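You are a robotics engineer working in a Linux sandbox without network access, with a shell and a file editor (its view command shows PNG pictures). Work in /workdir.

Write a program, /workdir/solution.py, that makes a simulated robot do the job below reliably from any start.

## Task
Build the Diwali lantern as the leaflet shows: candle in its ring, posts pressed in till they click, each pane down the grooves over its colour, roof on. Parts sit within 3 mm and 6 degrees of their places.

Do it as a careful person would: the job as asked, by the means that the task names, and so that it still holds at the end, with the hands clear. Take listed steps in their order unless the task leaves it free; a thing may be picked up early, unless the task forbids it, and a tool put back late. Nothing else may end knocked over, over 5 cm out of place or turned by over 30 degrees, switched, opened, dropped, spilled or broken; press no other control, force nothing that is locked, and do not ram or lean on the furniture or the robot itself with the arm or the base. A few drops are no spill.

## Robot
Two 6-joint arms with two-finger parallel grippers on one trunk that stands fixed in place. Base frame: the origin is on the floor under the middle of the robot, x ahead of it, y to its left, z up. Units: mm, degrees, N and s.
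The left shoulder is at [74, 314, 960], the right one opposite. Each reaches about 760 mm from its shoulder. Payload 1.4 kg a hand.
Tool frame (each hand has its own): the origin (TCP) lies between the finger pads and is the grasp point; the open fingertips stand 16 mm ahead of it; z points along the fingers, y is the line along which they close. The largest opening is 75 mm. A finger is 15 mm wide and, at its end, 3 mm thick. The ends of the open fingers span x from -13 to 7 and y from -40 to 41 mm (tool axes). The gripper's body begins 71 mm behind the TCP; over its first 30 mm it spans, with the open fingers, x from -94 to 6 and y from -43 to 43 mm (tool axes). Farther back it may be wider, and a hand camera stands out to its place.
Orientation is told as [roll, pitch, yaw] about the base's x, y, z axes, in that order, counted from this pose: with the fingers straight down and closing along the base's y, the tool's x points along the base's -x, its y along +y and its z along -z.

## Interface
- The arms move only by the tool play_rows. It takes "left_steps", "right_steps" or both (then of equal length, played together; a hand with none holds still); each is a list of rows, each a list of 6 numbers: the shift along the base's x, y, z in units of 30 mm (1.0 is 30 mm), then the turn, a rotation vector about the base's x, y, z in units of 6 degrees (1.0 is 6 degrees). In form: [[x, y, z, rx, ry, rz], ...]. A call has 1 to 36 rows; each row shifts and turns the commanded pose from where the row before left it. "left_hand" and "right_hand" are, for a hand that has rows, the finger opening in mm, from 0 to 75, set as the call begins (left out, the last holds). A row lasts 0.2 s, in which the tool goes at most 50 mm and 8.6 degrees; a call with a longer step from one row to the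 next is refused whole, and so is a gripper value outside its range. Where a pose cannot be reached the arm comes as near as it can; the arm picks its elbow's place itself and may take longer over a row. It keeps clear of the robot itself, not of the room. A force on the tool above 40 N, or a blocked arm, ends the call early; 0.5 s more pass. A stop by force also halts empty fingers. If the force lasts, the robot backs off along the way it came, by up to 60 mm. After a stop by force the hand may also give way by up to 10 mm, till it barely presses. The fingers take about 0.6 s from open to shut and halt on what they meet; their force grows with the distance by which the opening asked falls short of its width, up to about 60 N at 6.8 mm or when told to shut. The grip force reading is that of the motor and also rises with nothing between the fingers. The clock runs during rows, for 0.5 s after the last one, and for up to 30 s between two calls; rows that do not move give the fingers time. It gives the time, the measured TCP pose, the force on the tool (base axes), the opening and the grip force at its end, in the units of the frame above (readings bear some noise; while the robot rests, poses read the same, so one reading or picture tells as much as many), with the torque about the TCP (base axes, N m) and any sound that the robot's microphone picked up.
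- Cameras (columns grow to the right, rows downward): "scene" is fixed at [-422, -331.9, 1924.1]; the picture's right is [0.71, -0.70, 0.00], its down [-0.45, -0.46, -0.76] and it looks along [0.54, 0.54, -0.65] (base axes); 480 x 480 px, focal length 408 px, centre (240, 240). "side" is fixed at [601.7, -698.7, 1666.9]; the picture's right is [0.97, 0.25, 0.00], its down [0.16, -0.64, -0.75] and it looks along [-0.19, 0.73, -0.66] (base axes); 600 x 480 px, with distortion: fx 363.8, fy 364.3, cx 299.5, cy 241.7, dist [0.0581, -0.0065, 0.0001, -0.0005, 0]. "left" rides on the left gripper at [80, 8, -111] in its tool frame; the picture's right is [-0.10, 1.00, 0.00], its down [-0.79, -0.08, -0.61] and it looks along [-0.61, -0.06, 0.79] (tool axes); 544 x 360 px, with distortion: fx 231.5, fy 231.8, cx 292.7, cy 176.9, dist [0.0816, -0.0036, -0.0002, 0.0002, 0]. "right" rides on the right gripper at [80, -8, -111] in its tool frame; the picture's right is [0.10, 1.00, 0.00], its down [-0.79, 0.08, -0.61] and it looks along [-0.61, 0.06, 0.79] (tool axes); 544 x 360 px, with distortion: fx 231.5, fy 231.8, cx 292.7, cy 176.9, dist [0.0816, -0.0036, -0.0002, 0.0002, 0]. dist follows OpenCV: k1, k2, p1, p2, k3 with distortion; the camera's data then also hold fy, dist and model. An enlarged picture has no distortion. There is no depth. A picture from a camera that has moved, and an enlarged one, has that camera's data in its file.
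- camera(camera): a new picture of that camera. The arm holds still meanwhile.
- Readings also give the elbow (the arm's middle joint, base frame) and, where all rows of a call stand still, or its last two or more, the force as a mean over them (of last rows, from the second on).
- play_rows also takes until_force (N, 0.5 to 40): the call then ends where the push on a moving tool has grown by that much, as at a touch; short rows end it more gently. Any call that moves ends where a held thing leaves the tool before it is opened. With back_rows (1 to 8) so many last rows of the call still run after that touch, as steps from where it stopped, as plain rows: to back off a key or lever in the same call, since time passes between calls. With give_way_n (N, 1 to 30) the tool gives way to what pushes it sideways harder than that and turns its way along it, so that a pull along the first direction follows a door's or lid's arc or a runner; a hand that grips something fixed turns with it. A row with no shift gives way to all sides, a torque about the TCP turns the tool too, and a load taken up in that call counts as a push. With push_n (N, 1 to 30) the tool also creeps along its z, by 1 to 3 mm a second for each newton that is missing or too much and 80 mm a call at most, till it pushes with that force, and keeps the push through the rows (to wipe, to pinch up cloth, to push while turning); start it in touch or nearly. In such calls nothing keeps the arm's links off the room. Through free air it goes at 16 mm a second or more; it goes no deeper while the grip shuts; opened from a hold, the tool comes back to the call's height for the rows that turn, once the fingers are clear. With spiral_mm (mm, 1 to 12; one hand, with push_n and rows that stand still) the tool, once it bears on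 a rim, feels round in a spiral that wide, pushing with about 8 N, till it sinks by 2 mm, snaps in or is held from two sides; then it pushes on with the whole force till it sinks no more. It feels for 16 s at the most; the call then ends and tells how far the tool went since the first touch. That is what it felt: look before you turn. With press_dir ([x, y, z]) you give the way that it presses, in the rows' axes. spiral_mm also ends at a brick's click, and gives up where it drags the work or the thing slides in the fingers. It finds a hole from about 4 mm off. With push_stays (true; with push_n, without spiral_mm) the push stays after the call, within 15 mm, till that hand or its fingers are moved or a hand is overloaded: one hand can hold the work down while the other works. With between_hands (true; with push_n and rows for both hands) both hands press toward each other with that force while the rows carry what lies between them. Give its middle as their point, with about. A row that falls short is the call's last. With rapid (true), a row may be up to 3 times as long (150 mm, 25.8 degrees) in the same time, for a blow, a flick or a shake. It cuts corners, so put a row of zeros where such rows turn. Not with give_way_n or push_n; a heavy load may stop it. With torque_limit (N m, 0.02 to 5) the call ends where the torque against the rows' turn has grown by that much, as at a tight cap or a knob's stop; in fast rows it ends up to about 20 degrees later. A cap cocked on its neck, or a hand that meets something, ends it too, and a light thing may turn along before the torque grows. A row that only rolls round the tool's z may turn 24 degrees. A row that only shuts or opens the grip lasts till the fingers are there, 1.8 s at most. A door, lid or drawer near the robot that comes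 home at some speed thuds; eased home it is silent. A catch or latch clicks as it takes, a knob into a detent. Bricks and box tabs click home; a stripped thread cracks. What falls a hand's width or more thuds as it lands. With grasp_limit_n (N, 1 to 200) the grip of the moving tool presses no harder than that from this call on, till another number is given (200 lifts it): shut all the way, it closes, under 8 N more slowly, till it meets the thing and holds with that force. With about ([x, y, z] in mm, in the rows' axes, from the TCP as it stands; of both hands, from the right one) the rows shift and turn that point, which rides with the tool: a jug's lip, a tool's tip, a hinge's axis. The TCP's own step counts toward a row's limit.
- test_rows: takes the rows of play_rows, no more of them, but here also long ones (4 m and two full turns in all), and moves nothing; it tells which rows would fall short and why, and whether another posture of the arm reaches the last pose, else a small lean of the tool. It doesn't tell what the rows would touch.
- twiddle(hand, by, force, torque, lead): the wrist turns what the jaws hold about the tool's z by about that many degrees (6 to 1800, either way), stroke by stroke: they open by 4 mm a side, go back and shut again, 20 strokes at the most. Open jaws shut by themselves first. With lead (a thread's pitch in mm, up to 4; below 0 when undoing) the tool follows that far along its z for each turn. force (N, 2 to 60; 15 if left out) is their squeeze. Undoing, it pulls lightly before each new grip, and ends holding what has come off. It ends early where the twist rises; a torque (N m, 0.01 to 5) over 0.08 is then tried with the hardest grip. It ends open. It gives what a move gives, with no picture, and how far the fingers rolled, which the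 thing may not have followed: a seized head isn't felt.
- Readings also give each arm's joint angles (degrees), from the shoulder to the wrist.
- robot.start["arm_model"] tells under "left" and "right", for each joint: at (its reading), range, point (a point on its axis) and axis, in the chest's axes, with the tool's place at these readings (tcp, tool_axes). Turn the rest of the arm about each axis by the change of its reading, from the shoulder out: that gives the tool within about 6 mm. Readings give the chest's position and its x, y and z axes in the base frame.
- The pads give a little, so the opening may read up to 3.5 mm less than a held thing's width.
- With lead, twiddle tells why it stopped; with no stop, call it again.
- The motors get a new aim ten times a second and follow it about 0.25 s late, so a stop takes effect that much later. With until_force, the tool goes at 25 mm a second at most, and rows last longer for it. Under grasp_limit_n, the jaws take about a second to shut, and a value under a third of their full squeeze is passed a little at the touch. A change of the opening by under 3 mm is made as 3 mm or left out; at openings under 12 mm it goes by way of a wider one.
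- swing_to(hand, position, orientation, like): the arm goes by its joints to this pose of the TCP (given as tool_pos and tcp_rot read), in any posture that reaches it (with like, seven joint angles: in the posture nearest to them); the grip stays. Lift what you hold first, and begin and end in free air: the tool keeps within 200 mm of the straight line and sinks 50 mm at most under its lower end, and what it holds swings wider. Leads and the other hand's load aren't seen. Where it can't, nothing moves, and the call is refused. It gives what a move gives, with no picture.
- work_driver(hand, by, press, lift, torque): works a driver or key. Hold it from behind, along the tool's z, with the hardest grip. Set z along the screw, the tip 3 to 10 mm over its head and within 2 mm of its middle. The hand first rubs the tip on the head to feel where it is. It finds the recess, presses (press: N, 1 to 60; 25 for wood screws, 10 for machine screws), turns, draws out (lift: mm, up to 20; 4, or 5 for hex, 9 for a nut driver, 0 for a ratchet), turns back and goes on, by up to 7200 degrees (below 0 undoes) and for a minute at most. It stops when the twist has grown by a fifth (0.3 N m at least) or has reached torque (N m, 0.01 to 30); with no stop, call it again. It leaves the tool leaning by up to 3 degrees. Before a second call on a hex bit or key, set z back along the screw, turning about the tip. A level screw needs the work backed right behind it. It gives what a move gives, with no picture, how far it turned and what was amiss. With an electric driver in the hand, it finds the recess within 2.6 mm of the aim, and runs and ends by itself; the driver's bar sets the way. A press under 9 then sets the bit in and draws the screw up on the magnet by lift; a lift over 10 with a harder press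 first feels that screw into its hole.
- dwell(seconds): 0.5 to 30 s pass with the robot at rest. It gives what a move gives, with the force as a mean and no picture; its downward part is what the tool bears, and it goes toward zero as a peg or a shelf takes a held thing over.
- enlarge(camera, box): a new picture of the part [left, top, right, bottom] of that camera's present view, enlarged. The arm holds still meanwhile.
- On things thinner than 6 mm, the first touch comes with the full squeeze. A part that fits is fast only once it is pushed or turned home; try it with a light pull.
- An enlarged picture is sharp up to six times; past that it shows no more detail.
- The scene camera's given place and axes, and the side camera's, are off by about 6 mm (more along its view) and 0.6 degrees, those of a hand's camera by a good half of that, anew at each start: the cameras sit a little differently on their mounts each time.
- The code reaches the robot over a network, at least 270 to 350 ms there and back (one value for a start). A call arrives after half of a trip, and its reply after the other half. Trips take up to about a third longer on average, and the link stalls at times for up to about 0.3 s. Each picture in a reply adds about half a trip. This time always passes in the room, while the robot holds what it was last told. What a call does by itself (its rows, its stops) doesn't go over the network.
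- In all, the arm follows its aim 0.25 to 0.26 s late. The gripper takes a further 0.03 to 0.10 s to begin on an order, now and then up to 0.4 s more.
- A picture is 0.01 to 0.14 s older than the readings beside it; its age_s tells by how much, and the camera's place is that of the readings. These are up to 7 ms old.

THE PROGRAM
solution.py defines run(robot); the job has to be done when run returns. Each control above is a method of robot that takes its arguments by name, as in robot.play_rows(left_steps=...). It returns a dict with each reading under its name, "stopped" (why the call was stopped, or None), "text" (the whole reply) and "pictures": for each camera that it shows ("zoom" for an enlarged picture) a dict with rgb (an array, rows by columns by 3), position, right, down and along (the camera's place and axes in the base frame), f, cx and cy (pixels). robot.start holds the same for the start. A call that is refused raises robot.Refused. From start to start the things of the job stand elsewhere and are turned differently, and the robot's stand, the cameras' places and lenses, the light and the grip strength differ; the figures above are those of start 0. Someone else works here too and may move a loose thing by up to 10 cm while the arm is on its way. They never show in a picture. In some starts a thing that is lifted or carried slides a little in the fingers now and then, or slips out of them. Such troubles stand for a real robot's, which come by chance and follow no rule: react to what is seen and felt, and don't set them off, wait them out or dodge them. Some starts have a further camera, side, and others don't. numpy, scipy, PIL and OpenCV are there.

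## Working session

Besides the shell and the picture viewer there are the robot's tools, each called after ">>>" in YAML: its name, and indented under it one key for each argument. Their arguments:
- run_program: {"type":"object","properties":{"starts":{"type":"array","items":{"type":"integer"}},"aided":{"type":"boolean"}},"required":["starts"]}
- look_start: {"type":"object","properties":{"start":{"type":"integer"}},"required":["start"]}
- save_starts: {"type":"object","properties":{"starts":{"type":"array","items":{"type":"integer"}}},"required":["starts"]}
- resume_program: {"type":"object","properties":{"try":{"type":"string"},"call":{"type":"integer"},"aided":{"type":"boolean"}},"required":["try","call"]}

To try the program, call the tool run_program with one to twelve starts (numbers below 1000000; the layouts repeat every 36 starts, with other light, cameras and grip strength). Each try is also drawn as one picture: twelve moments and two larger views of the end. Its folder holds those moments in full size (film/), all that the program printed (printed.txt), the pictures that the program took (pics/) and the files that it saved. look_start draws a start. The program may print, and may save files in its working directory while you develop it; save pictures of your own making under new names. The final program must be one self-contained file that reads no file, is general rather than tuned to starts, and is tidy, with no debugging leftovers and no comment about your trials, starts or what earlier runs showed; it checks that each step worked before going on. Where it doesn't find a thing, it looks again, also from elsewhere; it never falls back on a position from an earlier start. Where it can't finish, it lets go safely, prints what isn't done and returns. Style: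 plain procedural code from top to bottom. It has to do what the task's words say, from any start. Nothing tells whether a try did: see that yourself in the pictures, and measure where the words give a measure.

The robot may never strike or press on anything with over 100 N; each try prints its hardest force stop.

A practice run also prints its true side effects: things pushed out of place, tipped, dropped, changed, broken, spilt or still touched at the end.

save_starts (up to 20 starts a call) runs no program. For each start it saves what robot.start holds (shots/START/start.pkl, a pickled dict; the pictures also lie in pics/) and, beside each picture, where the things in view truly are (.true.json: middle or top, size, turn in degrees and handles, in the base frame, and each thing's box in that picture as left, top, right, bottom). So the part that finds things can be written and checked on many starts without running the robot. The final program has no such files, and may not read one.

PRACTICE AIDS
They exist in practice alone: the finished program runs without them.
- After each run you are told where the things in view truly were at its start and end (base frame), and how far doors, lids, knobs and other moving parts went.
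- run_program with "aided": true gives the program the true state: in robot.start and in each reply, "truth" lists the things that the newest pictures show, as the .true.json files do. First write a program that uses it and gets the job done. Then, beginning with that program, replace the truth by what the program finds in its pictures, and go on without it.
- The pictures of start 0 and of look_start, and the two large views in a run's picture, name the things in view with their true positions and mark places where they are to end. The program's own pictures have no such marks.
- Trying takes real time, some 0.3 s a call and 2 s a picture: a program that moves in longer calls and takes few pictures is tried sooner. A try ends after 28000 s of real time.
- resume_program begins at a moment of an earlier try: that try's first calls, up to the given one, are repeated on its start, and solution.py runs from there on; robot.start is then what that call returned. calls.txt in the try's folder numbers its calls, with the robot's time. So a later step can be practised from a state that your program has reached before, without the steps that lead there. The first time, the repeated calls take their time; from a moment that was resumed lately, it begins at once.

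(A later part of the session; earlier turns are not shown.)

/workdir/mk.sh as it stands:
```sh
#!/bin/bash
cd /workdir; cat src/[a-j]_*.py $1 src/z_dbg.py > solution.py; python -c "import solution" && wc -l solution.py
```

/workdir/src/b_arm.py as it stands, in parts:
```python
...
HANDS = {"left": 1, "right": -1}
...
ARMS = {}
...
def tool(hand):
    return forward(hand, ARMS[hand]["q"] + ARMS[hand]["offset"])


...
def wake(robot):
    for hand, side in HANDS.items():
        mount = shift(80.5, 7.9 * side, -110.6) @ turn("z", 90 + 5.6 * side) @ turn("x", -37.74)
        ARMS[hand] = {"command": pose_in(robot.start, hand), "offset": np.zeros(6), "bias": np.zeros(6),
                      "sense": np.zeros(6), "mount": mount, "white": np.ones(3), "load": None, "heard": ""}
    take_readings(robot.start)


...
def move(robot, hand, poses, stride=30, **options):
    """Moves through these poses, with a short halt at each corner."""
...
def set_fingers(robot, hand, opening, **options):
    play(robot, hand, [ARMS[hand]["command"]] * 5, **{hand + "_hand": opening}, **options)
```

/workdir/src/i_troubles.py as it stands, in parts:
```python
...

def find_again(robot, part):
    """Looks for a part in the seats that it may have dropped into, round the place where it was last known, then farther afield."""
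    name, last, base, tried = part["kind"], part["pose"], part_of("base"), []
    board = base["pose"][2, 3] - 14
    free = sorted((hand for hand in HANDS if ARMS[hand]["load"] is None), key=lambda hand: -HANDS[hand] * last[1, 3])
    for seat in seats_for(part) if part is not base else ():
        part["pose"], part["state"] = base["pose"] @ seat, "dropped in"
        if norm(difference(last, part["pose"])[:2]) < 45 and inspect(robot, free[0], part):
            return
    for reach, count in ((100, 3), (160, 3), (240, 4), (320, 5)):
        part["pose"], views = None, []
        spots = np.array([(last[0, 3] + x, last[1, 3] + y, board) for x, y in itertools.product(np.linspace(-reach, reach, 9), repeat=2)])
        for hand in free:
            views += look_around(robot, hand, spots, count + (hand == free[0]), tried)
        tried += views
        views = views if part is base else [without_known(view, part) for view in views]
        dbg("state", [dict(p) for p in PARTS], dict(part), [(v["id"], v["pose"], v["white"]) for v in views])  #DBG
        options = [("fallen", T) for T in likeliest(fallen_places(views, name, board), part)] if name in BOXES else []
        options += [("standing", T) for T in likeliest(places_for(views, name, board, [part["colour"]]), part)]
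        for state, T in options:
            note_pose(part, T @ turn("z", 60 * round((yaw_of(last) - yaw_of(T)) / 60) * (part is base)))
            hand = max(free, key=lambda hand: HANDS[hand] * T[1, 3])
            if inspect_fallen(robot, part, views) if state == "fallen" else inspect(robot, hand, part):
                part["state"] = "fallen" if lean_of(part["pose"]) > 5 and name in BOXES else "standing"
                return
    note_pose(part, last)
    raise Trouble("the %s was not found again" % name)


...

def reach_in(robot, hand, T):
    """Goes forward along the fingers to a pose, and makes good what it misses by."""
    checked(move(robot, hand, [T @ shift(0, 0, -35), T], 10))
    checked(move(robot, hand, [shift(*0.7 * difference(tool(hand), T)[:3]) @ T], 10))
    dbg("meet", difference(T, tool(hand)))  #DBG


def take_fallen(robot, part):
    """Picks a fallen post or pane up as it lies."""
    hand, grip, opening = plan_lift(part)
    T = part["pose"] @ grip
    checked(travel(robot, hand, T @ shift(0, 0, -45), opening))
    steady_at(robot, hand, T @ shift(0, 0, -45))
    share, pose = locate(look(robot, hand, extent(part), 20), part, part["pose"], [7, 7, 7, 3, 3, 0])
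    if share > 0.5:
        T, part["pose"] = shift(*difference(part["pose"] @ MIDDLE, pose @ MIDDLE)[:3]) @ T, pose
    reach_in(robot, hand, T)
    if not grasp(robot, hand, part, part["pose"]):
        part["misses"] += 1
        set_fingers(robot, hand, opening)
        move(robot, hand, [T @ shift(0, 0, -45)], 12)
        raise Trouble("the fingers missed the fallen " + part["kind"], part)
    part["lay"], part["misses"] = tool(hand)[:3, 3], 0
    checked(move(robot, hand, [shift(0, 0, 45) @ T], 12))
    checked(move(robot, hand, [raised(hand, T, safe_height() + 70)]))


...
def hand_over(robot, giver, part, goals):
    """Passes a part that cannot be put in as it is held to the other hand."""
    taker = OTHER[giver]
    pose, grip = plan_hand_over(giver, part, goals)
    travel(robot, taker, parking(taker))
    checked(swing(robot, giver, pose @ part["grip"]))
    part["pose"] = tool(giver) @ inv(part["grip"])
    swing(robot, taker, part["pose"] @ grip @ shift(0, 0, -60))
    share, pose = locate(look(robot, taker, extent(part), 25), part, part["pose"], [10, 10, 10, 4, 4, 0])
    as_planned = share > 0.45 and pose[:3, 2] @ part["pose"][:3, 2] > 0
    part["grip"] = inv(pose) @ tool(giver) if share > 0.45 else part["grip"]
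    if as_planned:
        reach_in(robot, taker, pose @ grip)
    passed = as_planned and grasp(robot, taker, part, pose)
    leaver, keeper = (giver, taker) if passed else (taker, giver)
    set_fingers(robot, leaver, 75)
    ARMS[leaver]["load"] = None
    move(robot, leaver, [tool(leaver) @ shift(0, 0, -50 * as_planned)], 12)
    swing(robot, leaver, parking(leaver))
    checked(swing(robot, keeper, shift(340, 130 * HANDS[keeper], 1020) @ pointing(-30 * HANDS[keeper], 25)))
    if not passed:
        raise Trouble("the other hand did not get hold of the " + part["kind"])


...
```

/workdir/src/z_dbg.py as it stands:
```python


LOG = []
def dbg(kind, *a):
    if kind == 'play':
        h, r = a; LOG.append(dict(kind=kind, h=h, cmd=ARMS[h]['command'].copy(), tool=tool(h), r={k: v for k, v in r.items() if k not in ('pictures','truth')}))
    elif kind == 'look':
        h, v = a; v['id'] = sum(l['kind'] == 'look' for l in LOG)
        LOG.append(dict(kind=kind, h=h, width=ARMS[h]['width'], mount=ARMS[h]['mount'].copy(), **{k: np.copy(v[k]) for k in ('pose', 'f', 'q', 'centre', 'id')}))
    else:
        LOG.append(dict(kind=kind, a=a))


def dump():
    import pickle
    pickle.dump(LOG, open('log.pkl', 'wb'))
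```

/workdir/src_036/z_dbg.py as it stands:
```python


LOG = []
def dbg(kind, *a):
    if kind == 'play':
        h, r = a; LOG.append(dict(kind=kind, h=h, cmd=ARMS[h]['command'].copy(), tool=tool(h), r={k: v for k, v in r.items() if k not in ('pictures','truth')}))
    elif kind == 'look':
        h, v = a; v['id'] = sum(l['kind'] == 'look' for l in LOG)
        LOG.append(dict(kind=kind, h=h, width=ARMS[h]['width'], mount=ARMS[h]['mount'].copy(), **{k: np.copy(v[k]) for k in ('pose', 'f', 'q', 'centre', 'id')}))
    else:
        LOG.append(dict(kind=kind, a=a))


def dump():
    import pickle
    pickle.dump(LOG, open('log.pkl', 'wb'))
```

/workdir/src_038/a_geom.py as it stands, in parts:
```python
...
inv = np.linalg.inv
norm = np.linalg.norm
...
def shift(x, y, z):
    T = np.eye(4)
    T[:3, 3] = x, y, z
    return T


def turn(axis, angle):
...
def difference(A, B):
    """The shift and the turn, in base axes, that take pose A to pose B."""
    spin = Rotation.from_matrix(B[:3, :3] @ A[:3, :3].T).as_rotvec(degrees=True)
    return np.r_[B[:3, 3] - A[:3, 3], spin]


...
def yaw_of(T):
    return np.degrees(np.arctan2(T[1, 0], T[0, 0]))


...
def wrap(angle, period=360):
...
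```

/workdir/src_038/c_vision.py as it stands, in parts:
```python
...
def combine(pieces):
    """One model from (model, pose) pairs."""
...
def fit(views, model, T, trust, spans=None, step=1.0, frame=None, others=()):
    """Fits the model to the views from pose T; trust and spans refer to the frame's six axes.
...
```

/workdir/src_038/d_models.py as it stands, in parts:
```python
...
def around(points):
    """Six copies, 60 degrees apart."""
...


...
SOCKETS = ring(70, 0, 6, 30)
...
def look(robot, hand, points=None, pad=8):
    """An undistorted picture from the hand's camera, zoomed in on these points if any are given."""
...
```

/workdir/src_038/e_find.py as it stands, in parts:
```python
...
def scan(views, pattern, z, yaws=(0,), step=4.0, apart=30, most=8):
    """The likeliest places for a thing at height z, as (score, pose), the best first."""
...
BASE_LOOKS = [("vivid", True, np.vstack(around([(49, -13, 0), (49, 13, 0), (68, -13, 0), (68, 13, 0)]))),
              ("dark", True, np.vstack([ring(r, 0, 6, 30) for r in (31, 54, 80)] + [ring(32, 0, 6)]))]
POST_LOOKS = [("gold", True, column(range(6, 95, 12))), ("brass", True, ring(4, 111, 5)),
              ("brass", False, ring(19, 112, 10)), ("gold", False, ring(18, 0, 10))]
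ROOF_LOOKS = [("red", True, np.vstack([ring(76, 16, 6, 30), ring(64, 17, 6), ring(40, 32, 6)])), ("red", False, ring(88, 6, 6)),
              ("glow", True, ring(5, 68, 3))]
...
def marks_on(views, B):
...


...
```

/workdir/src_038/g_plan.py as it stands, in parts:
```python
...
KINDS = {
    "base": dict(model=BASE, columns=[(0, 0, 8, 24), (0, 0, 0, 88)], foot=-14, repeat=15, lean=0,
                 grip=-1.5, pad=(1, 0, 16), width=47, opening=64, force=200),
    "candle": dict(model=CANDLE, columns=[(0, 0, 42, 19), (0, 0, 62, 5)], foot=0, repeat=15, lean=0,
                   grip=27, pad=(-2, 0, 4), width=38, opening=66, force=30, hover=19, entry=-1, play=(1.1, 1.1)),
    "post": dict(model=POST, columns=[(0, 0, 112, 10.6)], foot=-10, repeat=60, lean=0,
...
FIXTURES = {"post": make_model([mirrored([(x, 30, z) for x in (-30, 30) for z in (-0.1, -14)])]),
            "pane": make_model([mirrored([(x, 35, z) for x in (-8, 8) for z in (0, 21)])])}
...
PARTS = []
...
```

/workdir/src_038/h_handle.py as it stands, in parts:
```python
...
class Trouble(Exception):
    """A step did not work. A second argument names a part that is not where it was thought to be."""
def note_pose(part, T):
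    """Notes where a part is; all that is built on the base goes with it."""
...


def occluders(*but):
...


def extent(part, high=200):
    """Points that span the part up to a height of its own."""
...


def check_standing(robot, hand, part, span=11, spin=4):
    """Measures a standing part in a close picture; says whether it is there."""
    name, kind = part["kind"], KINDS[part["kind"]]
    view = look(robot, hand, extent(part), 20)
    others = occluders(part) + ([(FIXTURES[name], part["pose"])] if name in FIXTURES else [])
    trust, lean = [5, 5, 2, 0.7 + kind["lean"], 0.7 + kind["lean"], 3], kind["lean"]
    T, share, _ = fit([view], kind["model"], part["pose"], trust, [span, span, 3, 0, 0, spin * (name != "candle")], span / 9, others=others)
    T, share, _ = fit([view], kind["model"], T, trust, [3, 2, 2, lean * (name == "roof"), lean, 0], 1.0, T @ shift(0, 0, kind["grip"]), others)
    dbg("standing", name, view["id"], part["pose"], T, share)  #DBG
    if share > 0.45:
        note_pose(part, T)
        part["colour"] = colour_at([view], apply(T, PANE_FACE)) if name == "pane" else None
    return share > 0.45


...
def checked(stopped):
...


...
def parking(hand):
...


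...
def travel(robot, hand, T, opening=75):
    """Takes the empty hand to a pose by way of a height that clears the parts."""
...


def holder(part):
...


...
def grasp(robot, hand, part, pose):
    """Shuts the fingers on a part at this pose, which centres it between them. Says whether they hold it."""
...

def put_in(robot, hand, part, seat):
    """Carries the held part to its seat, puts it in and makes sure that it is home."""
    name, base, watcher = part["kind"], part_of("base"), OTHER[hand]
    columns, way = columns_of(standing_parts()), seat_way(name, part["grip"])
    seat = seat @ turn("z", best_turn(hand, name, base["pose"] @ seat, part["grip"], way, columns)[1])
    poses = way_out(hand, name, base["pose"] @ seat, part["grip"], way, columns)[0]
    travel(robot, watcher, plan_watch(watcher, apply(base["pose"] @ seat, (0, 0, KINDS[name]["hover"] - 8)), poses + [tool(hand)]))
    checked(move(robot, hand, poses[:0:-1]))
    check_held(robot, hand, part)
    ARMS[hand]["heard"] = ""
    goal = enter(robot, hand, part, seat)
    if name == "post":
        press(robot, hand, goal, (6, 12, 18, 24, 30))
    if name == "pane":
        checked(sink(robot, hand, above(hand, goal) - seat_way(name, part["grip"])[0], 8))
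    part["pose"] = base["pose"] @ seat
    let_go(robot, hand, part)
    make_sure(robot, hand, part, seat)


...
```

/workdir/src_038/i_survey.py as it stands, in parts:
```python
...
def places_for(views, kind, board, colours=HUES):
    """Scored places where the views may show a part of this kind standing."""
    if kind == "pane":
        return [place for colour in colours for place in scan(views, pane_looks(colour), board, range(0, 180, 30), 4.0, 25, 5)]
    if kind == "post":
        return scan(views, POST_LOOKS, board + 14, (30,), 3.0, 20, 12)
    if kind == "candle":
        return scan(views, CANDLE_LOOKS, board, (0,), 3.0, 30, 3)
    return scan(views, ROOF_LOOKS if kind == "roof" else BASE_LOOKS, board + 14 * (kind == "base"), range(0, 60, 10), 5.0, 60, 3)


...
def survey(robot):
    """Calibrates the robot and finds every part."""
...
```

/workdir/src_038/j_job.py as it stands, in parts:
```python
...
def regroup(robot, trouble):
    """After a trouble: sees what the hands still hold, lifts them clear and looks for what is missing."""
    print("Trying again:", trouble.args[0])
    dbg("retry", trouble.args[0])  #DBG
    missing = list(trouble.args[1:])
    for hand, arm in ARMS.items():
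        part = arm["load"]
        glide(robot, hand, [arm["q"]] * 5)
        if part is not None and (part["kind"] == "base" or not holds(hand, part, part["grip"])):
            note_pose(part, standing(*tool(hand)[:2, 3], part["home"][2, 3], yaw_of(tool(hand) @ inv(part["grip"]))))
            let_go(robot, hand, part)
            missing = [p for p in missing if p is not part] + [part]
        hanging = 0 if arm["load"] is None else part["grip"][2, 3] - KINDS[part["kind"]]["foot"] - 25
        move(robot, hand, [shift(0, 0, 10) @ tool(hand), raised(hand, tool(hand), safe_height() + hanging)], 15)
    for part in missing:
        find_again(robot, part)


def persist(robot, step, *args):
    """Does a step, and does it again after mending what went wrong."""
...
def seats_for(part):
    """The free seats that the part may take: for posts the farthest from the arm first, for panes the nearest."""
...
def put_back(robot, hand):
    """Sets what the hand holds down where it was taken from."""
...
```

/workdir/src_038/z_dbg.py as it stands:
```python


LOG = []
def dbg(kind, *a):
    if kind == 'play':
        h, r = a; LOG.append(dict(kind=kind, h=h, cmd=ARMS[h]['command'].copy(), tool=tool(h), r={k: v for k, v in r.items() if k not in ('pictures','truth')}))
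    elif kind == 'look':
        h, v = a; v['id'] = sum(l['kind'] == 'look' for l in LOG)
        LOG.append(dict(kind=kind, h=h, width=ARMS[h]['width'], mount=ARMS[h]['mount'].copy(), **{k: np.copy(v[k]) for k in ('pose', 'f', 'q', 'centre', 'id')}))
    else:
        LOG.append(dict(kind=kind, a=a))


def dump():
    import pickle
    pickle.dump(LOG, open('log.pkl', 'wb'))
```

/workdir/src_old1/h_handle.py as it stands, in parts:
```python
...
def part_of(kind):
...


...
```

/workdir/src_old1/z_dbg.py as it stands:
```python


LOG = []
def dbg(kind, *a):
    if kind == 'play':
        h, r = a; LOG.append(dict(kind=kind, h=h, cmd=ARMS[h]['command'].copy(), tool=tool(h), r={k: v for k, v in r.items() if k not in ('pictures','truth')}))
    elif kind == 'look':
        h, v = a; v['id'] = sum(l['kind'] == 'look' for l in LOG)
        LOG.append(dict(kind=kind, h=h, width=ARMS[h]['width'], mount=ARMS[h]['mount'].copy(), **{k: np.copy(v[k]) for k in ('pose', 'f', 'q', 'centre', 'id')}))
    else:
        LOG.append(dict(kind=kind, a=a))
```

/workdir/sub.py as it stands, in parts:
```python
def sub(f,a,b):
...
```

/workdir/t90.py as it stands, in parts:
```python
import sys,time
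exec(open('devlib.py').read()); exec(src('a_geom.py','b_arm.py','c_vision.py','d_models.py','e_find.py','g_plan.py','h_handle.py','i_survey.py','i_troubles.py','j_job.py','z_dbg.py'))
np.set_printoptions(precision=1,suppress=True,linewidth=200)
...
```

```bash
cd /workdir; python show.py 039_start19 place,locate,standing 555 700 | cut -c1-170 | head -60
```

```text
560 place pane 0.18 P(462.7 6.6 810.1 y167.8 l65.0)
560 place pane 0.16 P(453.5 7.5 822.6 y-5.8 l122.1)
560 place pane 0.13 P(480.0 12.4 781.5 y-8.6 l32.5)
560 place pane 0.43 P(442.0 48.0 809.4 y0.0 l0.0)
560 place pane 0.21 P(438.0 -28.0 809.4 y150.0 l0.0)
560 place pane 0.20 P(422.0 32.0 809.4 y90.0 l0.0)
562 locate pane 190 P(477.7 55.5 789.2 y166.9 l65.7) P(480.6 55.1 790.9 y161.9 l68.5) [0.2]
564 locate pane 191 P(478.0 58.3 778.2 y157.3 l63.4) P(482.1 51.8 780.0 y147.9 l68.9) [0.4]
566 locate pane 192 P(429.9 -21.9 847.6 y5.9 l124.7) P(426.3 -17.6 842.5 y23.2 l129.5) [0.3]
568 locate pane 193 P(424.6 -49.8 846.1 y-3.8 l110.9) P(431.1 -52.5 849.3 y-10.5 l111.1) [0.4]
570 locate pane 194 P(483.2 16.6 727.6 y-13.1 l16.3) P(482.8 20.2 725.8 y-11.6 l14.9) [0.3]
572 locate pane 195 P(496.5 -19.8 735.3 y3.9 l34.7) P(490.7 -20.5 733.2 y15.5 l37.6) [0.3]
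575 standing pane 196 P(442.0 48.0 755.4 y0.0 l0.0) P(448.0 44.1 756.0 y-3.9 l2.6) 0.20
578 standing pane 197 P(438.0 -28.0 755.4 y150.0 l0.0) P(431.8 -25.6 755.2 y151.6 l6.4) 0.37
581 standing pane 198 P(422.0 32.0 755.4 y90.0 l0.0) P(424.7 25.1 757.2 y89.4 l6.0) 0.20
598 place pane 0.22 P(450.0 48.0 809.4 y150.0 l0.0)
598 place pane 0.18 P(446.0 8.0 809.4 y0.0 l0.0)
598 place pane 0.17 P(402.0 60.0 809.4 y30.0 l0.0)
600 standing pane 206 P(450.0 48.0 755.4 y150.0 l0.0) P(439.6 43.5 756.6 y151.5 l3.5) 0.23
602 standing pane 207 P(446.0 8.0 755.4 y0.0 l0.0) P(437.2 15.4 754.5 y0.7 l5.7) 0.12
604 standing pane 208 P(402.0 60.0 755.4 y30.0 l0.0) P(396.9 55.9 755.1 y30.4 l4.0) 0.35
625 place pane 0.26 P(438.0 52.0 809.4 y150.0 l0.0)
625 place pane 0.21 P(454.0 28.0 809.4 y60.0 l0.0)
625 place pane 0.17 P(414.0 40.0 809.4 y90.0 l0.0)
627 standing pane 218 P(438.0 52.0 755.4 y150.0 l0.0) P(436.2 44.3 755.0 y151.1 l1.4) 0.30
629 standing pane 219 P(454.0 28.0 755.4 y60.0 l0.0) P(436.2 19.9 754.4 y57.7 l5.0) 0.11
631 standing pane 220 P(414.0 40.0 755.4 y90.0 l0.0) P(405.7 41.3 754.9 y90.0 l1.6) 0.15
656 place pane 0.17 P(442.0 -36.0 809.4 y150.0 l0.0)
656 place pane 0.16 P(426.0 40.0 809.4 y30.0 l0.0)
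656 place pane 0.13 P(418.0 -76.0 809.4 y120.0 l0.0)
658 standing pane 232 P(442.0 -36.0 755.4 y150.0 l0.0) P(432.8 -33.9 754.7 y150.1 l4.0) 0.22
661 standing pane 233 P(426.0 40.0 755.4 y30.0 l0.0) P(414.1 30.8 754.8 y31.8 l2.5) 0.43
664 standing pane 234 P(418.0 -76.0 755.4 y120.0 l0.0) P(407.6 -64.1 756.5 y118.1 l6.7) 0.25
```

```bash
cd /workdir; python - <<'E'
from sub import sub
sub('e_find.py','''ROOF_LOOKS =''','''FRAME_LOOKS = [(colour, wanted, np.vstack(around(points + SOCKETS[0]))) for colour, wanted, points in POST_LOOKS[:3]]
ROOF_LOOKS =''')
sub('i_survey.py','''    return scan(views, ROOF_LOOKS if kind == "roof" else BASE_LOOKS, board + 14 * (kind == "base"), range(0, 60, 10), 5.0, 60, 3)
''','''    if kind == "roof":
        return scan(views, ROOF_LOOKS, board, range(0, 60, 10), 5.0, 60, 3)
    return [place for looks in (BASE_LOOKS, FRAME_LOOKS) for place in scan(views, looks, board + 14, range(0, 60, 10), 5.0, 60, 3)]
''')
sub('h_handle.py','''    """Measures a standing part in a close picture; says whether it is there."""
    name, kind = part["kind"], KINDS[part["kind"]]
    view = look(robot, hand, extent(part), 20)
    others = occluders(part) + ([(FIXTURES[name], part["pose"])] if name in FIXTURES else [])
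    trust, lean = [5, 5, 2, 0.7 + kind["lean"], 0.7 + kind["lean"], 3], kind["lean"]
    T, share, _ = fit([view], kind["model"], part["pose"], trust, [span, span, 3, 0, 0, spin * (name != "candle")], span / 9, others=others)
    T, share, _ = fit([view], kind["model"], T, trust,''','''    """Measures a standing part, the base with all that is built on it, in a close picture; says whether it is there."""
    name, kind = part["kind"], KINDS[part["kind"]]
    whole = [p for p in PARTS if p is part or name == "base" and p["seat"] is not None]
    model = combine([(KINDS[p["kind"]]["model"], inv(part["pose"]) @ p["pose"]) for p in whole])
    view = look(robot, hand, np.vstack([extent(p) for p in whole]), 20)
    others = occluders(*whole) + ([(FIXTURES[name], part["pose"])] if name in FIXTURES else [])
    trust, lean = [5, 5, 2, 0.7 + kind["lean"], 0.7 + kind["lean"], 3], kind["lean"]
    T, share, _ = fit([view], model, part["pose"], trust, [span, span, 3, 0, 0, spin * (name != "candle")], span / 9, others=others)
    T, share, _ = fit([view], model, T, trust,''')
sub('i_troubles.py','''def find_again(robot, part):''','''def turned_as_before(views, T, last):
    """The base's pose, turned by sixths so that its colours lie as they are known to, and else as near as may be to its last."""
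    T = T @ turn("z", 60 * round(wrap(yaw_of(last) - yaw_of(T)) / 60))
    return max((T @ turn("z", angle) for angle in (0, 60, -60)), key=lambda B: sum(map(str.__eq__, marks_on(views, B), part_of("base")["marks"])))


def find_again(robot, part):''')
sub('i_troubles.py','''T @ turn("z", 60 * round((yaw_of(last) - yaw_of(T)) / 60) * (part is base)))''','''turned_as_before(views, T, last) if part is base else T)''')
sub('i_troubles.py','''    """Goes forward along the fingers to a pose, and makes good what it misses by."""
    checked(move(robot, hand, [T @ shift(0, 0, -35), T], 10))
    checked(move(robot, hand, [shift(*0.7 * difference(tool(hand), T)[:3]) @ T], 10))
    dbg("meet", difference(T, tool(hand)))  #DBG
''','''    """Goes forward along the fingers to a pose, and makes good what it misses by. Says whether it got there."""
    for stop, allowed in ((T @ shift(0, 0, -35), 25), (T, 22)):
        if move(robot, hand, [stop], 10) or norm(difference(tool(hand), stop)[:3]) > allowed:
            return False
    dbg("meet", difference(T, tool(hand)))  #DBG
    return not move(robot, hand, [shift(*0.7 * difference(tool(hand), T)[:3]) @ T], 10)
''')
sub('i_troubles.py','''    T = part["pose"] @ grip
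    checked(travel(robot, hand, T @ shift(0, 0, -45), opening))''','''    T, part["misses"] = part["pose"] @ grip, part["misses"] + 1
    checked(travel(robot, hand, T @ shift(0, 0, -45), opening))''')
sub('i_troubles.py','''    reach_in(robot, hand, T)
    if not grasp(robot, hand, part, part["pose"]):
        part["misses"] += 1
        set_fingers(robot, hand, opening)
        move(robot, hand, [T @ shift(0, 0, -45)], 12)
        raise Trouble("the fingers missed the fallen " + part["kind"], part)
''','''    if not (reach_in(robot, hand, T) and grasp(robot, hand, part, part["pose"])):
        set_fingers(robot, hand, opening)
        move(robot, hand, [tool(hand) @ shift(0, 0, -45)], 12)
        raise Trouble("the fingers missed the fallen " + part["kind"], part)
''')
sub('i_troubles.py','''    if as_planned:
        reach_in(robot, taker, pose @ grip)
    passed = as_planned and grasp(robot, taker, part, pose)
''','''    passed = as_planned and reach_in(robot, taker, pose @ grip) and grasp(robot, taker, part, pose)
''')
sub('j_job.py','''    for part in missing:
        find_again(robot, part)
''','''    for part in missing:
        find_again(robot, part)
''')
sub('i_troubles.py','''    for seat in seats_for(part) if part is not base else ():''','''    for hand in set(HANDS) - set(free):
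        move(robot, hand, [parking(hand)])
    for seat in seats_for(part) if part is not base else ():''')
E
grep -n "misses" src/*.py
```

```text
src/b_arm.py:146:    In free air, what the arm misses by teaches it how far to lead its joints."""
src/h_handle.py:240:        aside, angle = np.clip(0.4 * part["misses"] - 0.4, 0, 1.2), 2.4 * part["misses"]
src/h_handle.py:250:        part["misses"] += 1
src/i_survey.py:108:    PARTS.append({"kind": kind, "pose": pose, "home": pose, "seat": None, "colour": colour, "misses": 0, "state": "standing"})
src/i_troubles.py:152:    floor, chance = min(extent(part)[:, 2].min(), part_of("base")["pose"][2, 3] - 14), np.random.default_rng(part["misses"])
src/i_troubles.py:160:            plans.append((min(room, 10) + min(aside, 5) - 12 * T[2, 2] + 4 * part["misses"] * chance.random(), hand, grip, opening))
src/i_troubles.py:168:    """Goes forward along the fingers to a pose, and makes good what it misses by. Says whether it got there."""
src/i_troubles.py:179:    T, part["misses"] = part["pose"] @ grip, part["misses"] + 1
src/i_troubles.py:189:    part["lay"], part["misses"] = tool(hand)[:3, 3], 0
```

```bash
cd /workdir; cat > px4.py <<'E'
_pick_up, _put_in, _take = pick_up, put_in, take
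RNG = []
def fake(part):
    rng = RNG[0]; a, r = rng.uniform(0, 6.28), rng.uniform(30, 100)
    note_pose(part, shift(r * np.cos(a), r * np.sin(a), 0) @ part['pose'] @ turn('z', rng.uniform(-25, 25))); print('faked', part['kind'], round(r))
def pick_up(robot, part, seat):
    _pick_up(robot, part, seat)
    hand, rng = holder(part), RNG[0]
    if not part.get("dropped") and rng.random() < DROP.get(part["kind"], 0):
        part["dropped"] = True
        T = tool(hand); s = rng.uniform(0, 0.8) * (rng.random() < .7); d = (part_of('base')['pose'] @ seat)[:2, 3] - T[:2, 3]
        move(robot, hand, [shift(*(d * s), -5) @ T])
        set_fingers(robot, hand, 75); print(part['kind'], 'let fall at', tool(hand)[:3, 3].round())
        raise Trouble('let fall')

def run(robot):
    wake(robot)
    RNG.append(np.random.default_rng(int(abs(robot.start['left_tool_pos'][0]) * 10)))
    try:
        survey(robot)
        persist(robot, centre_base)
        for kind in ("candle", "post", "pane", "roof"):
            for part in sorted((p for p in PARTS if p["kind"] == kind), key=lambda p: p["pose"][0, 3] - 0.3 * p["pose"][1, 3]):
                try:
                    persist(robot, fit_part, part)
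                    if part.get('dropped'): print('RECOVERED', kind)
                except Trouble as t:
                    print('FAILED', kind, t.args[0]); dbg('failed')
                    for hand in HANDS:
                        if ARMS[hand]['load'] is not None: put_back(robot, hand)
                    return
            if kind == LAST: break
    finally:
        dump()
DROP = {'candle': 1}
LAST = 'candle'
E
./mk.sh px4.py
```

```text
1854 solution.py
```

>>> run_program:
  starts: [1,4,9,14,20,29]

```text
start 1: the program ran to its end; ended at 299 s after 173 calls; force stops 0; side effects: none; picture: runs/040_start1/film.png
truly, at the start (base frame, mm): lantern base middle [494.0, 148.0, 764.0], turned 93.0 degrees; battery candle middle [393.0, 400.0, 784.0], turned 145.0 degrees; pink lantern pane middle [346.0, -86.0, 807.0], turned -90.0 degrees; yellow lantern pane middle [446.0, -86.0, 807.0], turned -90.0 degrees; green lantern pane middle [496.0, -86.0, 807.0], turned -90.0 degrees; pink lantern pane middle [546.0, -86.0, 807.0], turned -90.0 degrees; yellow lantern pane middle [596.0, -86.0, 807.0], turned -90.0 degrees; green lantern pane middle [396.0, -86.0, 807.0], turned -90.0 degrees; lantern roof middle [501.0, -252.0, 790.0], turned 30.0 degrees; lantern post middle [401.0, 249.0, 818.0], turned -90.0 degrees; lantern post middle [471.0, 249.0, 818.0], turned -90.0 degrees; lantern post middle [541.0, 249.0, 818.0], turned -90.0 degrees; lantern post middle [401.0, 309.0, 818.0], turned -90.0 degrees; lantern post middle [471.0, 309.0, 818.0], turned -90.0 degrees; lantern post middle [541.0, 309.0, 818.0], turned -90.0 degrees; teacloth middle [495.0, 583.0, 768.0], its own corners [[462.0, 568.0, 745.0], [531.0,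 512.0, 746.0], [575.0, 652.0, 746.0], [405.0, 635.0, 746.0]], 29% lying open
truly, at the end (base frame, mm): lantern base middle [386.0, 69.0, 764.0], turned 102.0 degrees; battery candle middle [419.0, 512.0, 764.0], turned 40.0 degrees; pink lantern pane middle [346.0, -86.0, 807.0], turned -90.0 degrees; yellow lantern pane middle [446.0, -86.0, 807.0], turned -90.0 degrees; green lantern pane middle [496.0, -86.0, 807.0], turned -90.0 degrees; pink lantern pane middle [546.0, -86.0, 807.0], turned -90.0 degrees; yellow lantern pane middle [596.0, -86.0, 807.0], turned -90.0 degrees; green lantern pane middle [396.0, -86.0, 807.0], turned -90.0 degrees; lantern roof middle [501.0, -252.0, 790.0], turned 30.0 degrees; lantern post middle [401.0, 249.0, 818.0], turned -90.0 degrees; lantern post middle [471.0, 249.0, 818.0], turned -90.0 degrees; lantern post middle [541.0, 249.0, 818.0], turned -90.0 degrees; lantern post middle [401.0, 309.0, 818.0], turned -90.0 degrees; lantern post middle [471.0, 309.0, 818.0], turned -90.0 degrees; lantern post middle [541.0, 309.0, 818.0], turned -90.0 degrees; teacloth middle [495.0, 583.0, 768.0], its own corners [[462.0, 569.0, 745.0], [531.0, 512.0, 746.0], [575.0, 652.0, 746.0], [405.0, 635.0, 746.0]], 28% lying open
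candle let fall at [406. 396. 927.]
Trying again: let fall
FAILED candle the candle was not found again

start 4: the program ran to its end; ended at 330 s after 179 calls; force stops 0; side effects: none; picture: runs/040_start4/film.png
truly, at the start (base frame, mm): lantern base middle [491.0, 10.0, 764.0], turned 180.0 degrees; battery candle middle [387.0, 391.0, 784.0], turned -118.0 degrees; pink lantern pane middle [346.0, -136.0, 807.0], turned -90.0 degrees; yellow lantern pane middle [446.0, -136.0, 807.0], turned -90.0 degrees; green lantern pane middle [496.0, -136.0, 807.0], turned -90.0 degrees; pink lantern pane middle [546.0, -136.0, 807.0], turned -90.0 degrees; yellow lantern pane middle [596.0, -136.0, 807.0], turned -90.0 degrees; green lantern pane middle [396.0, -136.0, 807.0], turned -90.0 degrees; lantern roof middle [455.0, -289.0, 790.0], turned -79.0 degrees; lantern post middle [401.0, 199.0, 818.0], turned -90.0 degrees; lantern post middle [471.0, 199.0, 818.0], turned -90.0 degrees; lantern post middle [541.0, 199.0, 818.0], turned -90.0 degrees; lantern post middle [401.0, 259.0, 818.0], turned -90.0 degrees; lantern post middle [471.0, 259.0, 818.0], turned -90.0 degrees; lantern post middle [541.0, 259.0, 818.0], turned -90.0 degrees; teacloth middle [495.0, 533.0, 768.0], its own corners [[462.0, 518.0, 745.0], [531.0, 462.0, 746.0], [575.0, 602.0, 746.0], [405.0, 585.0, 746.0]], 29% lying open
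truly, at the end (base frame, mm): lantern base middle [384.0, 13.0, 764.0], turned 159.0 degrees; battery candle middle [160.0, 121.0, 64.0], turned -50.0 degrees; pink lantern pane middle [345.0, -136.0, 807.0], turned -90.0 degrees; yellow lantern pane middle [445.0, -136.0, 807.0], turned -90.0 degrees; green lantern pane middle [495.0, -136.0, 807.0], turned -90.0 degrees; pink lantern pane middle [545.0, -136.0, 807.0], turned -90.0 degrees; yellow lantern pane middle [595.0, -136.0, 807.0], turned -90.0 degrees; green lantern pane middle [395.0, -136.0, 807.0], turned -90.0 degrees; lantern roof middle [454.0, -289.0, 790.0], turned -79.0 degrees; lantern post middle [400.0, 199.0, 818.0], turned -90.0 degrees; lantern post middle [470.0, 199.0, 818.0], turned -90.0 degrees; lantern post middle [540.0, 199.0, 818.0], turned -90.0 degrees; lantern post middle [400.0, 259.0, 818.0], turned -90.0 degrees; lantern post middle [470.0, 259.0, 818.0], turned -90.0 degrees; lantern post middle [540.0, 259.0, 818.0], turned -90.0 degrees; teacloth middle [495.0, 533.0, 768.0], its own corners [[462.0, 518.0, 745.0], [531.0, 462.0, 746.0], [575.0, 602.0, 746.0], [405.0, 585.0, 746.0]], 29% lying open
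candle let fall at [399. 236. 921.]
Trying again: let fall
FAILED candle the candle was not found again

start 9: the program ran to its end; ended at 309 s after 165 calls; force stops 0; side effects: none; picture: runs/040_start9/film.png
truly, at the start (base frame, mm): lantern base middle [478.0, -7.0, 764.0], turned 96.0 degrees; battery candle middle [410.0, 223.0, 784.0], turned 151.0 degrees; pink lantern pane middle [343.0, -240.0, 807.0], turned -90.0 degrees; yellow lantern pane middle [443.0, -241.0, 807.0], turned -90.0 degrees; green lantern pane middle [493.0, -241.0, 807.0], turned -90.0 degrees; pink lantern pane middle [543.0, -241.0, 807.0], turned -90.0 degrees; yellow lantern pane middle [593.0, -241.0, 807.0], turned -90.0 degrees; green lantern pane middle [393.0, -241.0, 807.0], turned -90.0 degrees; lantern roof middle [407.0, -443.0, 790.0], turned 111.0 degrees; lantern post middle [399.0, 94.0, 818.0], turned -90.0 degrees; lantern post middle [469.0, 94.0, 818.0], turned -90.0 degrees; lantern post middle [539.0, 94.0, 818.0], turned -90.0 degrees; lantern post middle [399.0, 154.0, 818.0], turned -90.0 degrees; lantern post middle [469.0, 154.0, 818.0], turned -90.0 degrees; lantern post middle [539.0, 154.0, 818.0], turned -90.0 degrees; teacloth middle [495.0, 433.0, 768.0], its own corners [[462.0, 418.0, 745.0], [531.0, 362.0, 746.0], [575.0, 502.0, 746.0], [405.0, 485.0, 746.0]], 29% lying open
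truly, at the end (base frame, mm): lantern base middle [383.0, -42.0, 764.0], turned 94.0 degrees; battery candle middle [330.0, 62.0, 771.0], turned 29.0 degrees; pink lantern pane middle [342.0, -241.0, 807.0], turned -90.0 degrees; yellow lantern pane middle [442.0, -241.0, 807.0], turned -90.0 degrees; green lantern pane middle [492.0, -241.0, 807.0], turned -90.0 degrees; pink lantern pane middle [542.0, -241.0, 807.0], turned -90.0 degrees; yellow lantern pane middle [592.0, -242.0, 807.0], turned -90.0 degrees; green lantern pane middle [392.0, -241.0, 807.0], turned -90.0 degrees; lantern roof middle [407.0, -443.0, 790.0], turned 111.0 degrees; lantern post middle [399.0, 95.0, 818.0], turned -91.0 degrees; lantern post middle [468.0, 94.0, 818.0], turned -90.0 degrees; lantern post middle [538.0, 94.0, 818.0], turned -90.0 degrees; lantern post middle [398.0, 154.0, 818.0], turned -90.0 degrees; lantern post middle [468.0, 154.0, 818.0], turned -90.0 degrees; lantern post middle [538.0, 154.0, 818.0], turned -90.0 degrees; teacloth middle [495.0, 433.0, 768.0], its own corners [[462.0, 418.0, 745.0], [531.0, 362.0, 746.0], [575.0, 502.0, 746.0], [405.0, 485.0, 746.0]], 29% lying open
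candle let fall at [384.  36. 925.]
Trying again: let fall
FAILED candle the candle was not found again

start 14: the program ran to its end; ended at 332 s after 188 calls; force stops 0; side effects: kandil candle on the floor; picture: runs/040_start14/film.png
truly, at the start (base frame, mm): lantern base middle [424.0, 33.0, 764.0], turned -76.0 degrees; battery candle middle [402.0, 285.0, 784.0], turned -37.0 degrees; pink lantern pane middle [346.0, -186.0, 807.0], turned -90.0 degrees; yellow lantern pane middle [446.0, -186.0, 807.0], turned -90.0 degrees; green lantern pane middle [496.0, -186.0, 807.0], turned -90.0 degrees; pink lantern pane middle [546.0, -186.0, 807.0], turned -90.0 degrees; yellow lantern pane middle [596.0, -186.0, 807.0], turned -90.0 degrees; green lantern pane middle [396.0, -186.0, 807.0], turned -90.0 degrees; lantern roof middle [510.0, -349.0, 790.0], turned 165.0 degrees; lantern post middle [401.0, 149.0, 818.0], turned -90.0 degrees; lantern post middle [471.0, 149.0, 818.0], turned -90.0 degrees; lantern post middle [541.0, 149.0, 818.0], turned -90.0 degrees; lantern post middle [401.0, 209.0, 818.0], turned -90.0 degrees; lantern post middle [471.0, 209.0, 818.0], turned -90.0 degrees; lantern post middle [541.0, 209.0, 818.0], turned -90.0 degrees; teacloth middle [495.0, 483.0, 768.0], its own corners [[462.0, 468.0, 745.0], [531.0, 412.0, 746.0], [575.0, 552.0, 746.0], [405.0, 535.0, 746.0]], 29% lying open
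truly, at the end (base frame, mm): lantern base middle [389.0, 4.0, 764.0], turned -83.0 degrees; battery candle middle [42.0, 253.0, 18.0], turned -83.0 degrees; pink lantern pane middle [346.0, -186.0, 807.0], turned -90.0 degrees; yellow lantern pane middle [446.0, -186.0, 807.0], turned -90.0 degrees; green lantern pane middle [496.0, -186.0, 807.0], turned -90.0 degrees; pink lantern pane middle [546.0, -186.0, 807.0], turned -90.0 degrees; yellow lantern pane middle [596.0, -186.0, 807.0], turned -90.0 degrees; green lantern pane middle [396.0, -186.0, 807.0], turned -90.0 degrees; lantern roof middle [510.0, -349.0, 790.0], turned 165.0 degrees; lantern post middle [401.0, 149.0, 818.0], turned -90.0 degrees; lantern post middle [471.0, 149.0, 818.0], turned -90.0 degrees; lantern post middle [541.0, 149.0, 818.0], turned -90.0 degrees; lantern post middle [401.0, 209.0, 818.0], turned -90.0 degrees; lantern post middle [471.0, 209.0, 818.0], turned -90.0 degrees; lantern post middle [541.0, 209.0, 818.0], turned -90.0 degrees; teacloth middle [495.0, 483.0, 768.0], its own corners [[462.0, 468.0, 745.0], [531.0, 412.0, 746.0], [575.0, 552.0, 746.0], [405.0, 535.0, 746.0]], 29% lying open
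candle let fall at [390.  78. 923.]
Trying again: let fall
FAILED candle the candle was not found again

start 20: the program ran to its end; ended at 326 s after 181 calls; force stops 0; side effects: kandil candle on the floor; picture: runs/040_start20/film.png
truly, at the start (base frame, mm): lantern base middle [432.0, -17.0, 764.0], turned -23.0 degrees; battery candle middle [423.0, 318.0, 784.0], turned -56.0 degrees; pink lantern pane middle [396.0, -186.0, 807.0], turned -90.0 degrees; yellow lantern pane middle [496.0, -186.0, 807.0], turned -90.0 degrees; green lantern pane middle [546.0, -186.0, 807.0], turned -90.0 degrees; pink lantern pane middle [596.0, -186.0, 807.0], turned -90.0 degrees; yellow lantern pane middle [646.0, -186.0, 807.0], turned -90.0 degrees; green lantern pane middle [446.0, -186.0, 807.0], turned -90.0 degrees; lantern roof middle [505.0, -381.0, 790.0], turned -144.0 degrees; lantern post middle [451.0, 149.0, 818.0], turned -90.0 degrees; lantern post middle [521.0, 149.0, 818.0], turned -90.0 degrees; lantern post middle [591.0, 149.0, 818.0], turned -90.0 degrees; lantern post middle [451.0, 209.0, 818.0], turned -90.0 degrees; lantern post middle [521.0, 209.0, 818.0], turned -90.0 degrees; lantern post middle [591.0, 209.0, 818.0], turned -90.0 degrees; teacloth middle [545.0, 483.0, 768.0], its own corners [[512.0, 468.0, 745.0], [581.0, 412.0, 746.0], [625.0, 552.0, 746.0], [455.0, 535.0, 746.0]], 29% lying open
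truly, at the end (base frame, mm): lantern base middle [434.0, 3.0, 764.0], turned -26.0 degrees; battery candle middle [-68.0, -377.0, 19.0], turned 126.0 degrees; pink lantern pane middle [396.0, -186.0, 807.0], turned -90.0 degrees; yellow lantern pane middle [496.0, -186.0, 807.0], turned -90.0 degrees; green lantern pane middle [546.0, -186.0, 807.0], turned -90.0 degrees; pink lantern pane middle [596.0, -186.0, 807.0], turned -90.0 degrees; yellow lantern pane middle [646.0, -186.0, 807.0], turned -90.0 degrees; green lantern pane middle [446.0, -186.0, 807.0], turned -90.0 degrees; lantern roof middle [505.0, -381.0, 790.0], turned -144.0 degrees; lantern post middle [474.0, 207.0, 777.0], turned 148.0 degrees; lantern post middle [521.0, 149.0, 818.0], turned -90.0 degrees; lantern post middle [591.0, 149.0, 818.0], turned -90.0 degrees; lantern post middle [451.0, 209.0, 818.0], turned -90.0 degrees; lantern post middle [554.0, 279.0, 763.0], turned 131.0 degrees; lantern post middle [591.0, 209.0, 818.0], turned -90.0 degrees; cream parts board middle [521.0, -21.0, 759.0], turned -90.0 degrees
candle let fall at [423. 132. 925.]
Trying again: let fall
FAILED candle the candle was not found again

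start 29: the program ran to its end; ended at 234 s after 131 calls; force stops 0; side effects: none; picture: runs/040_start29/film.png
truly, at the start (base frame, mm): lantern base middle [284.0, 68.0, 764.0], turned -56.0 degrees; battery candle middle [267.0, 341.0, 784.0], turned 176.0 degrees; pink lantern pane middle [246.0, -136.0, 807.0], turned -90.0 degrees; yellow lantern pane middle [346.0, -136.0, 807.0], turned -90.0 degrees; green lantern pane middle [396.0, -136.0, 807.0], turned -90.0 degrees; pink lantern pane middle [446.0, -136.0, 807.0], turned -90.0 degrees; yellow lantern pane middle [496.0, -136.0, 807.0], turned -90.0 degrees; green lantern pane middle [296.0, -136.0, 807.0], turned -90.0 degrees; lantern roof middle [309.0, -330.0, 790.0], turned -138.0 degrees; lantern post middle [301.0, 199.0, 818.0], turned -90.0 degrees; lantern post middle [371.0, 199.0, 818.0], turned -90.0 degrees; lantern post middle [441.0, 199.0, 818.0], turned -90.0 degrees; lantern post middle [301.0, 259.0, 818.0], turned -90.0 degrees; lantern post middle [371.0, 259.0, 818.0], turned -90.0 degrees; lantern post middle [441.0, 259.0, 818.0], turned -90.0 degrees; teacloth middle [395.0, 533.0, 768.0], its own corners [[362.0, 518.0, 745.0], [431.0, 462.0, 746.0], [475.0, 602.0, 746.0], [305.0, 585.0, 746.0]], 29% lying open
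truly, at the end (base frame, mm): lantern base middle [342.0, 14.0, 764.0], turned -76.0 degrees; battery candle middle [341.0, 13.0, 798.0], turned -172.0 degrees; pink lantern pane middle [246.0, -136.0, 807.0], turned -90.0 degrees; yellow lantern pane middle [346.0, -136.0, 807.0], turned -90.0 degrees; green lantern pane middle [396.0, -136.0, 807.0], turned -90.0 degrees; pink lantern pane middle [446.0, -136.0, 807.0], turned -90.0 degrees; yellow lantern pane middle [496.0, -136.0, 807.0], turned -90.0 degrees; green lantern pane middle [296.0, -136.0, 807.0], turned -90.0 degrees; lantern roof middle [309.0, -330.0, 790.0], turned -138.0 degrees; lantern post middle [301.0, 199.0, 818.0], turned -90.0 degrees; lantern post middle [371.0, 199.0, 818.0], turned -90.0 degrees; lantern post middle [441.0, 199.0, 818.0], turned -90.0 degrees; lantern post middle [301.0, 259.0, 818.0], turned -90.0 degrees; lantern post middle [371.0, 259.0, 818.0], turned -90.0 degrees; lantern post middle [441.0, 259.0, 818.0], turned -90.0 degrees; cream parts board middle [371.0, 29.0, 759.0], turned -90.0 degrees
candle let fall at [267. 335. 927.]
Trying again: let fall
RECOVERED candle
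```

```bash
cd /workdir; python - <<'E'
s=open('px4.py').read()
s=s.replace('''def pick_up(robot, part, seat):
    _pick_up(robot, part, seat)''','''def put_in(robot, hand, part, seat):
    if not part.get('faked') and RNG[0].random() < FAKE_BASE.get(part['kind'], 0):
        part['faked'] = True; fake(part_of('base'))
        hand = holder(part)
    _put_in(robot, hand, part, seat)
def pick_up(robot, part, seat):
    if not part.get('moved') and RNG[0].random() < FAKE.get(part['kind'], 0):
        part['moved'] = True; fake(part)
    _pick_up(robot, part, seat)''')
s=s.replace("DROP = {'candle': 1}\nLAST = 'candle'","DROP = {'roof': 1}\nLAST = 'roof'\nFAKE = {'roof': 1, 'candle': 1}\nFAKE_BASE = {'candle': 0.7, 'post': 0.15, 'pane': 0.15, 'roof': 0.3}")
open('px4.py','w').write(s)
E
./mk.sh px4.py
```

```text
1863 solution.py
```

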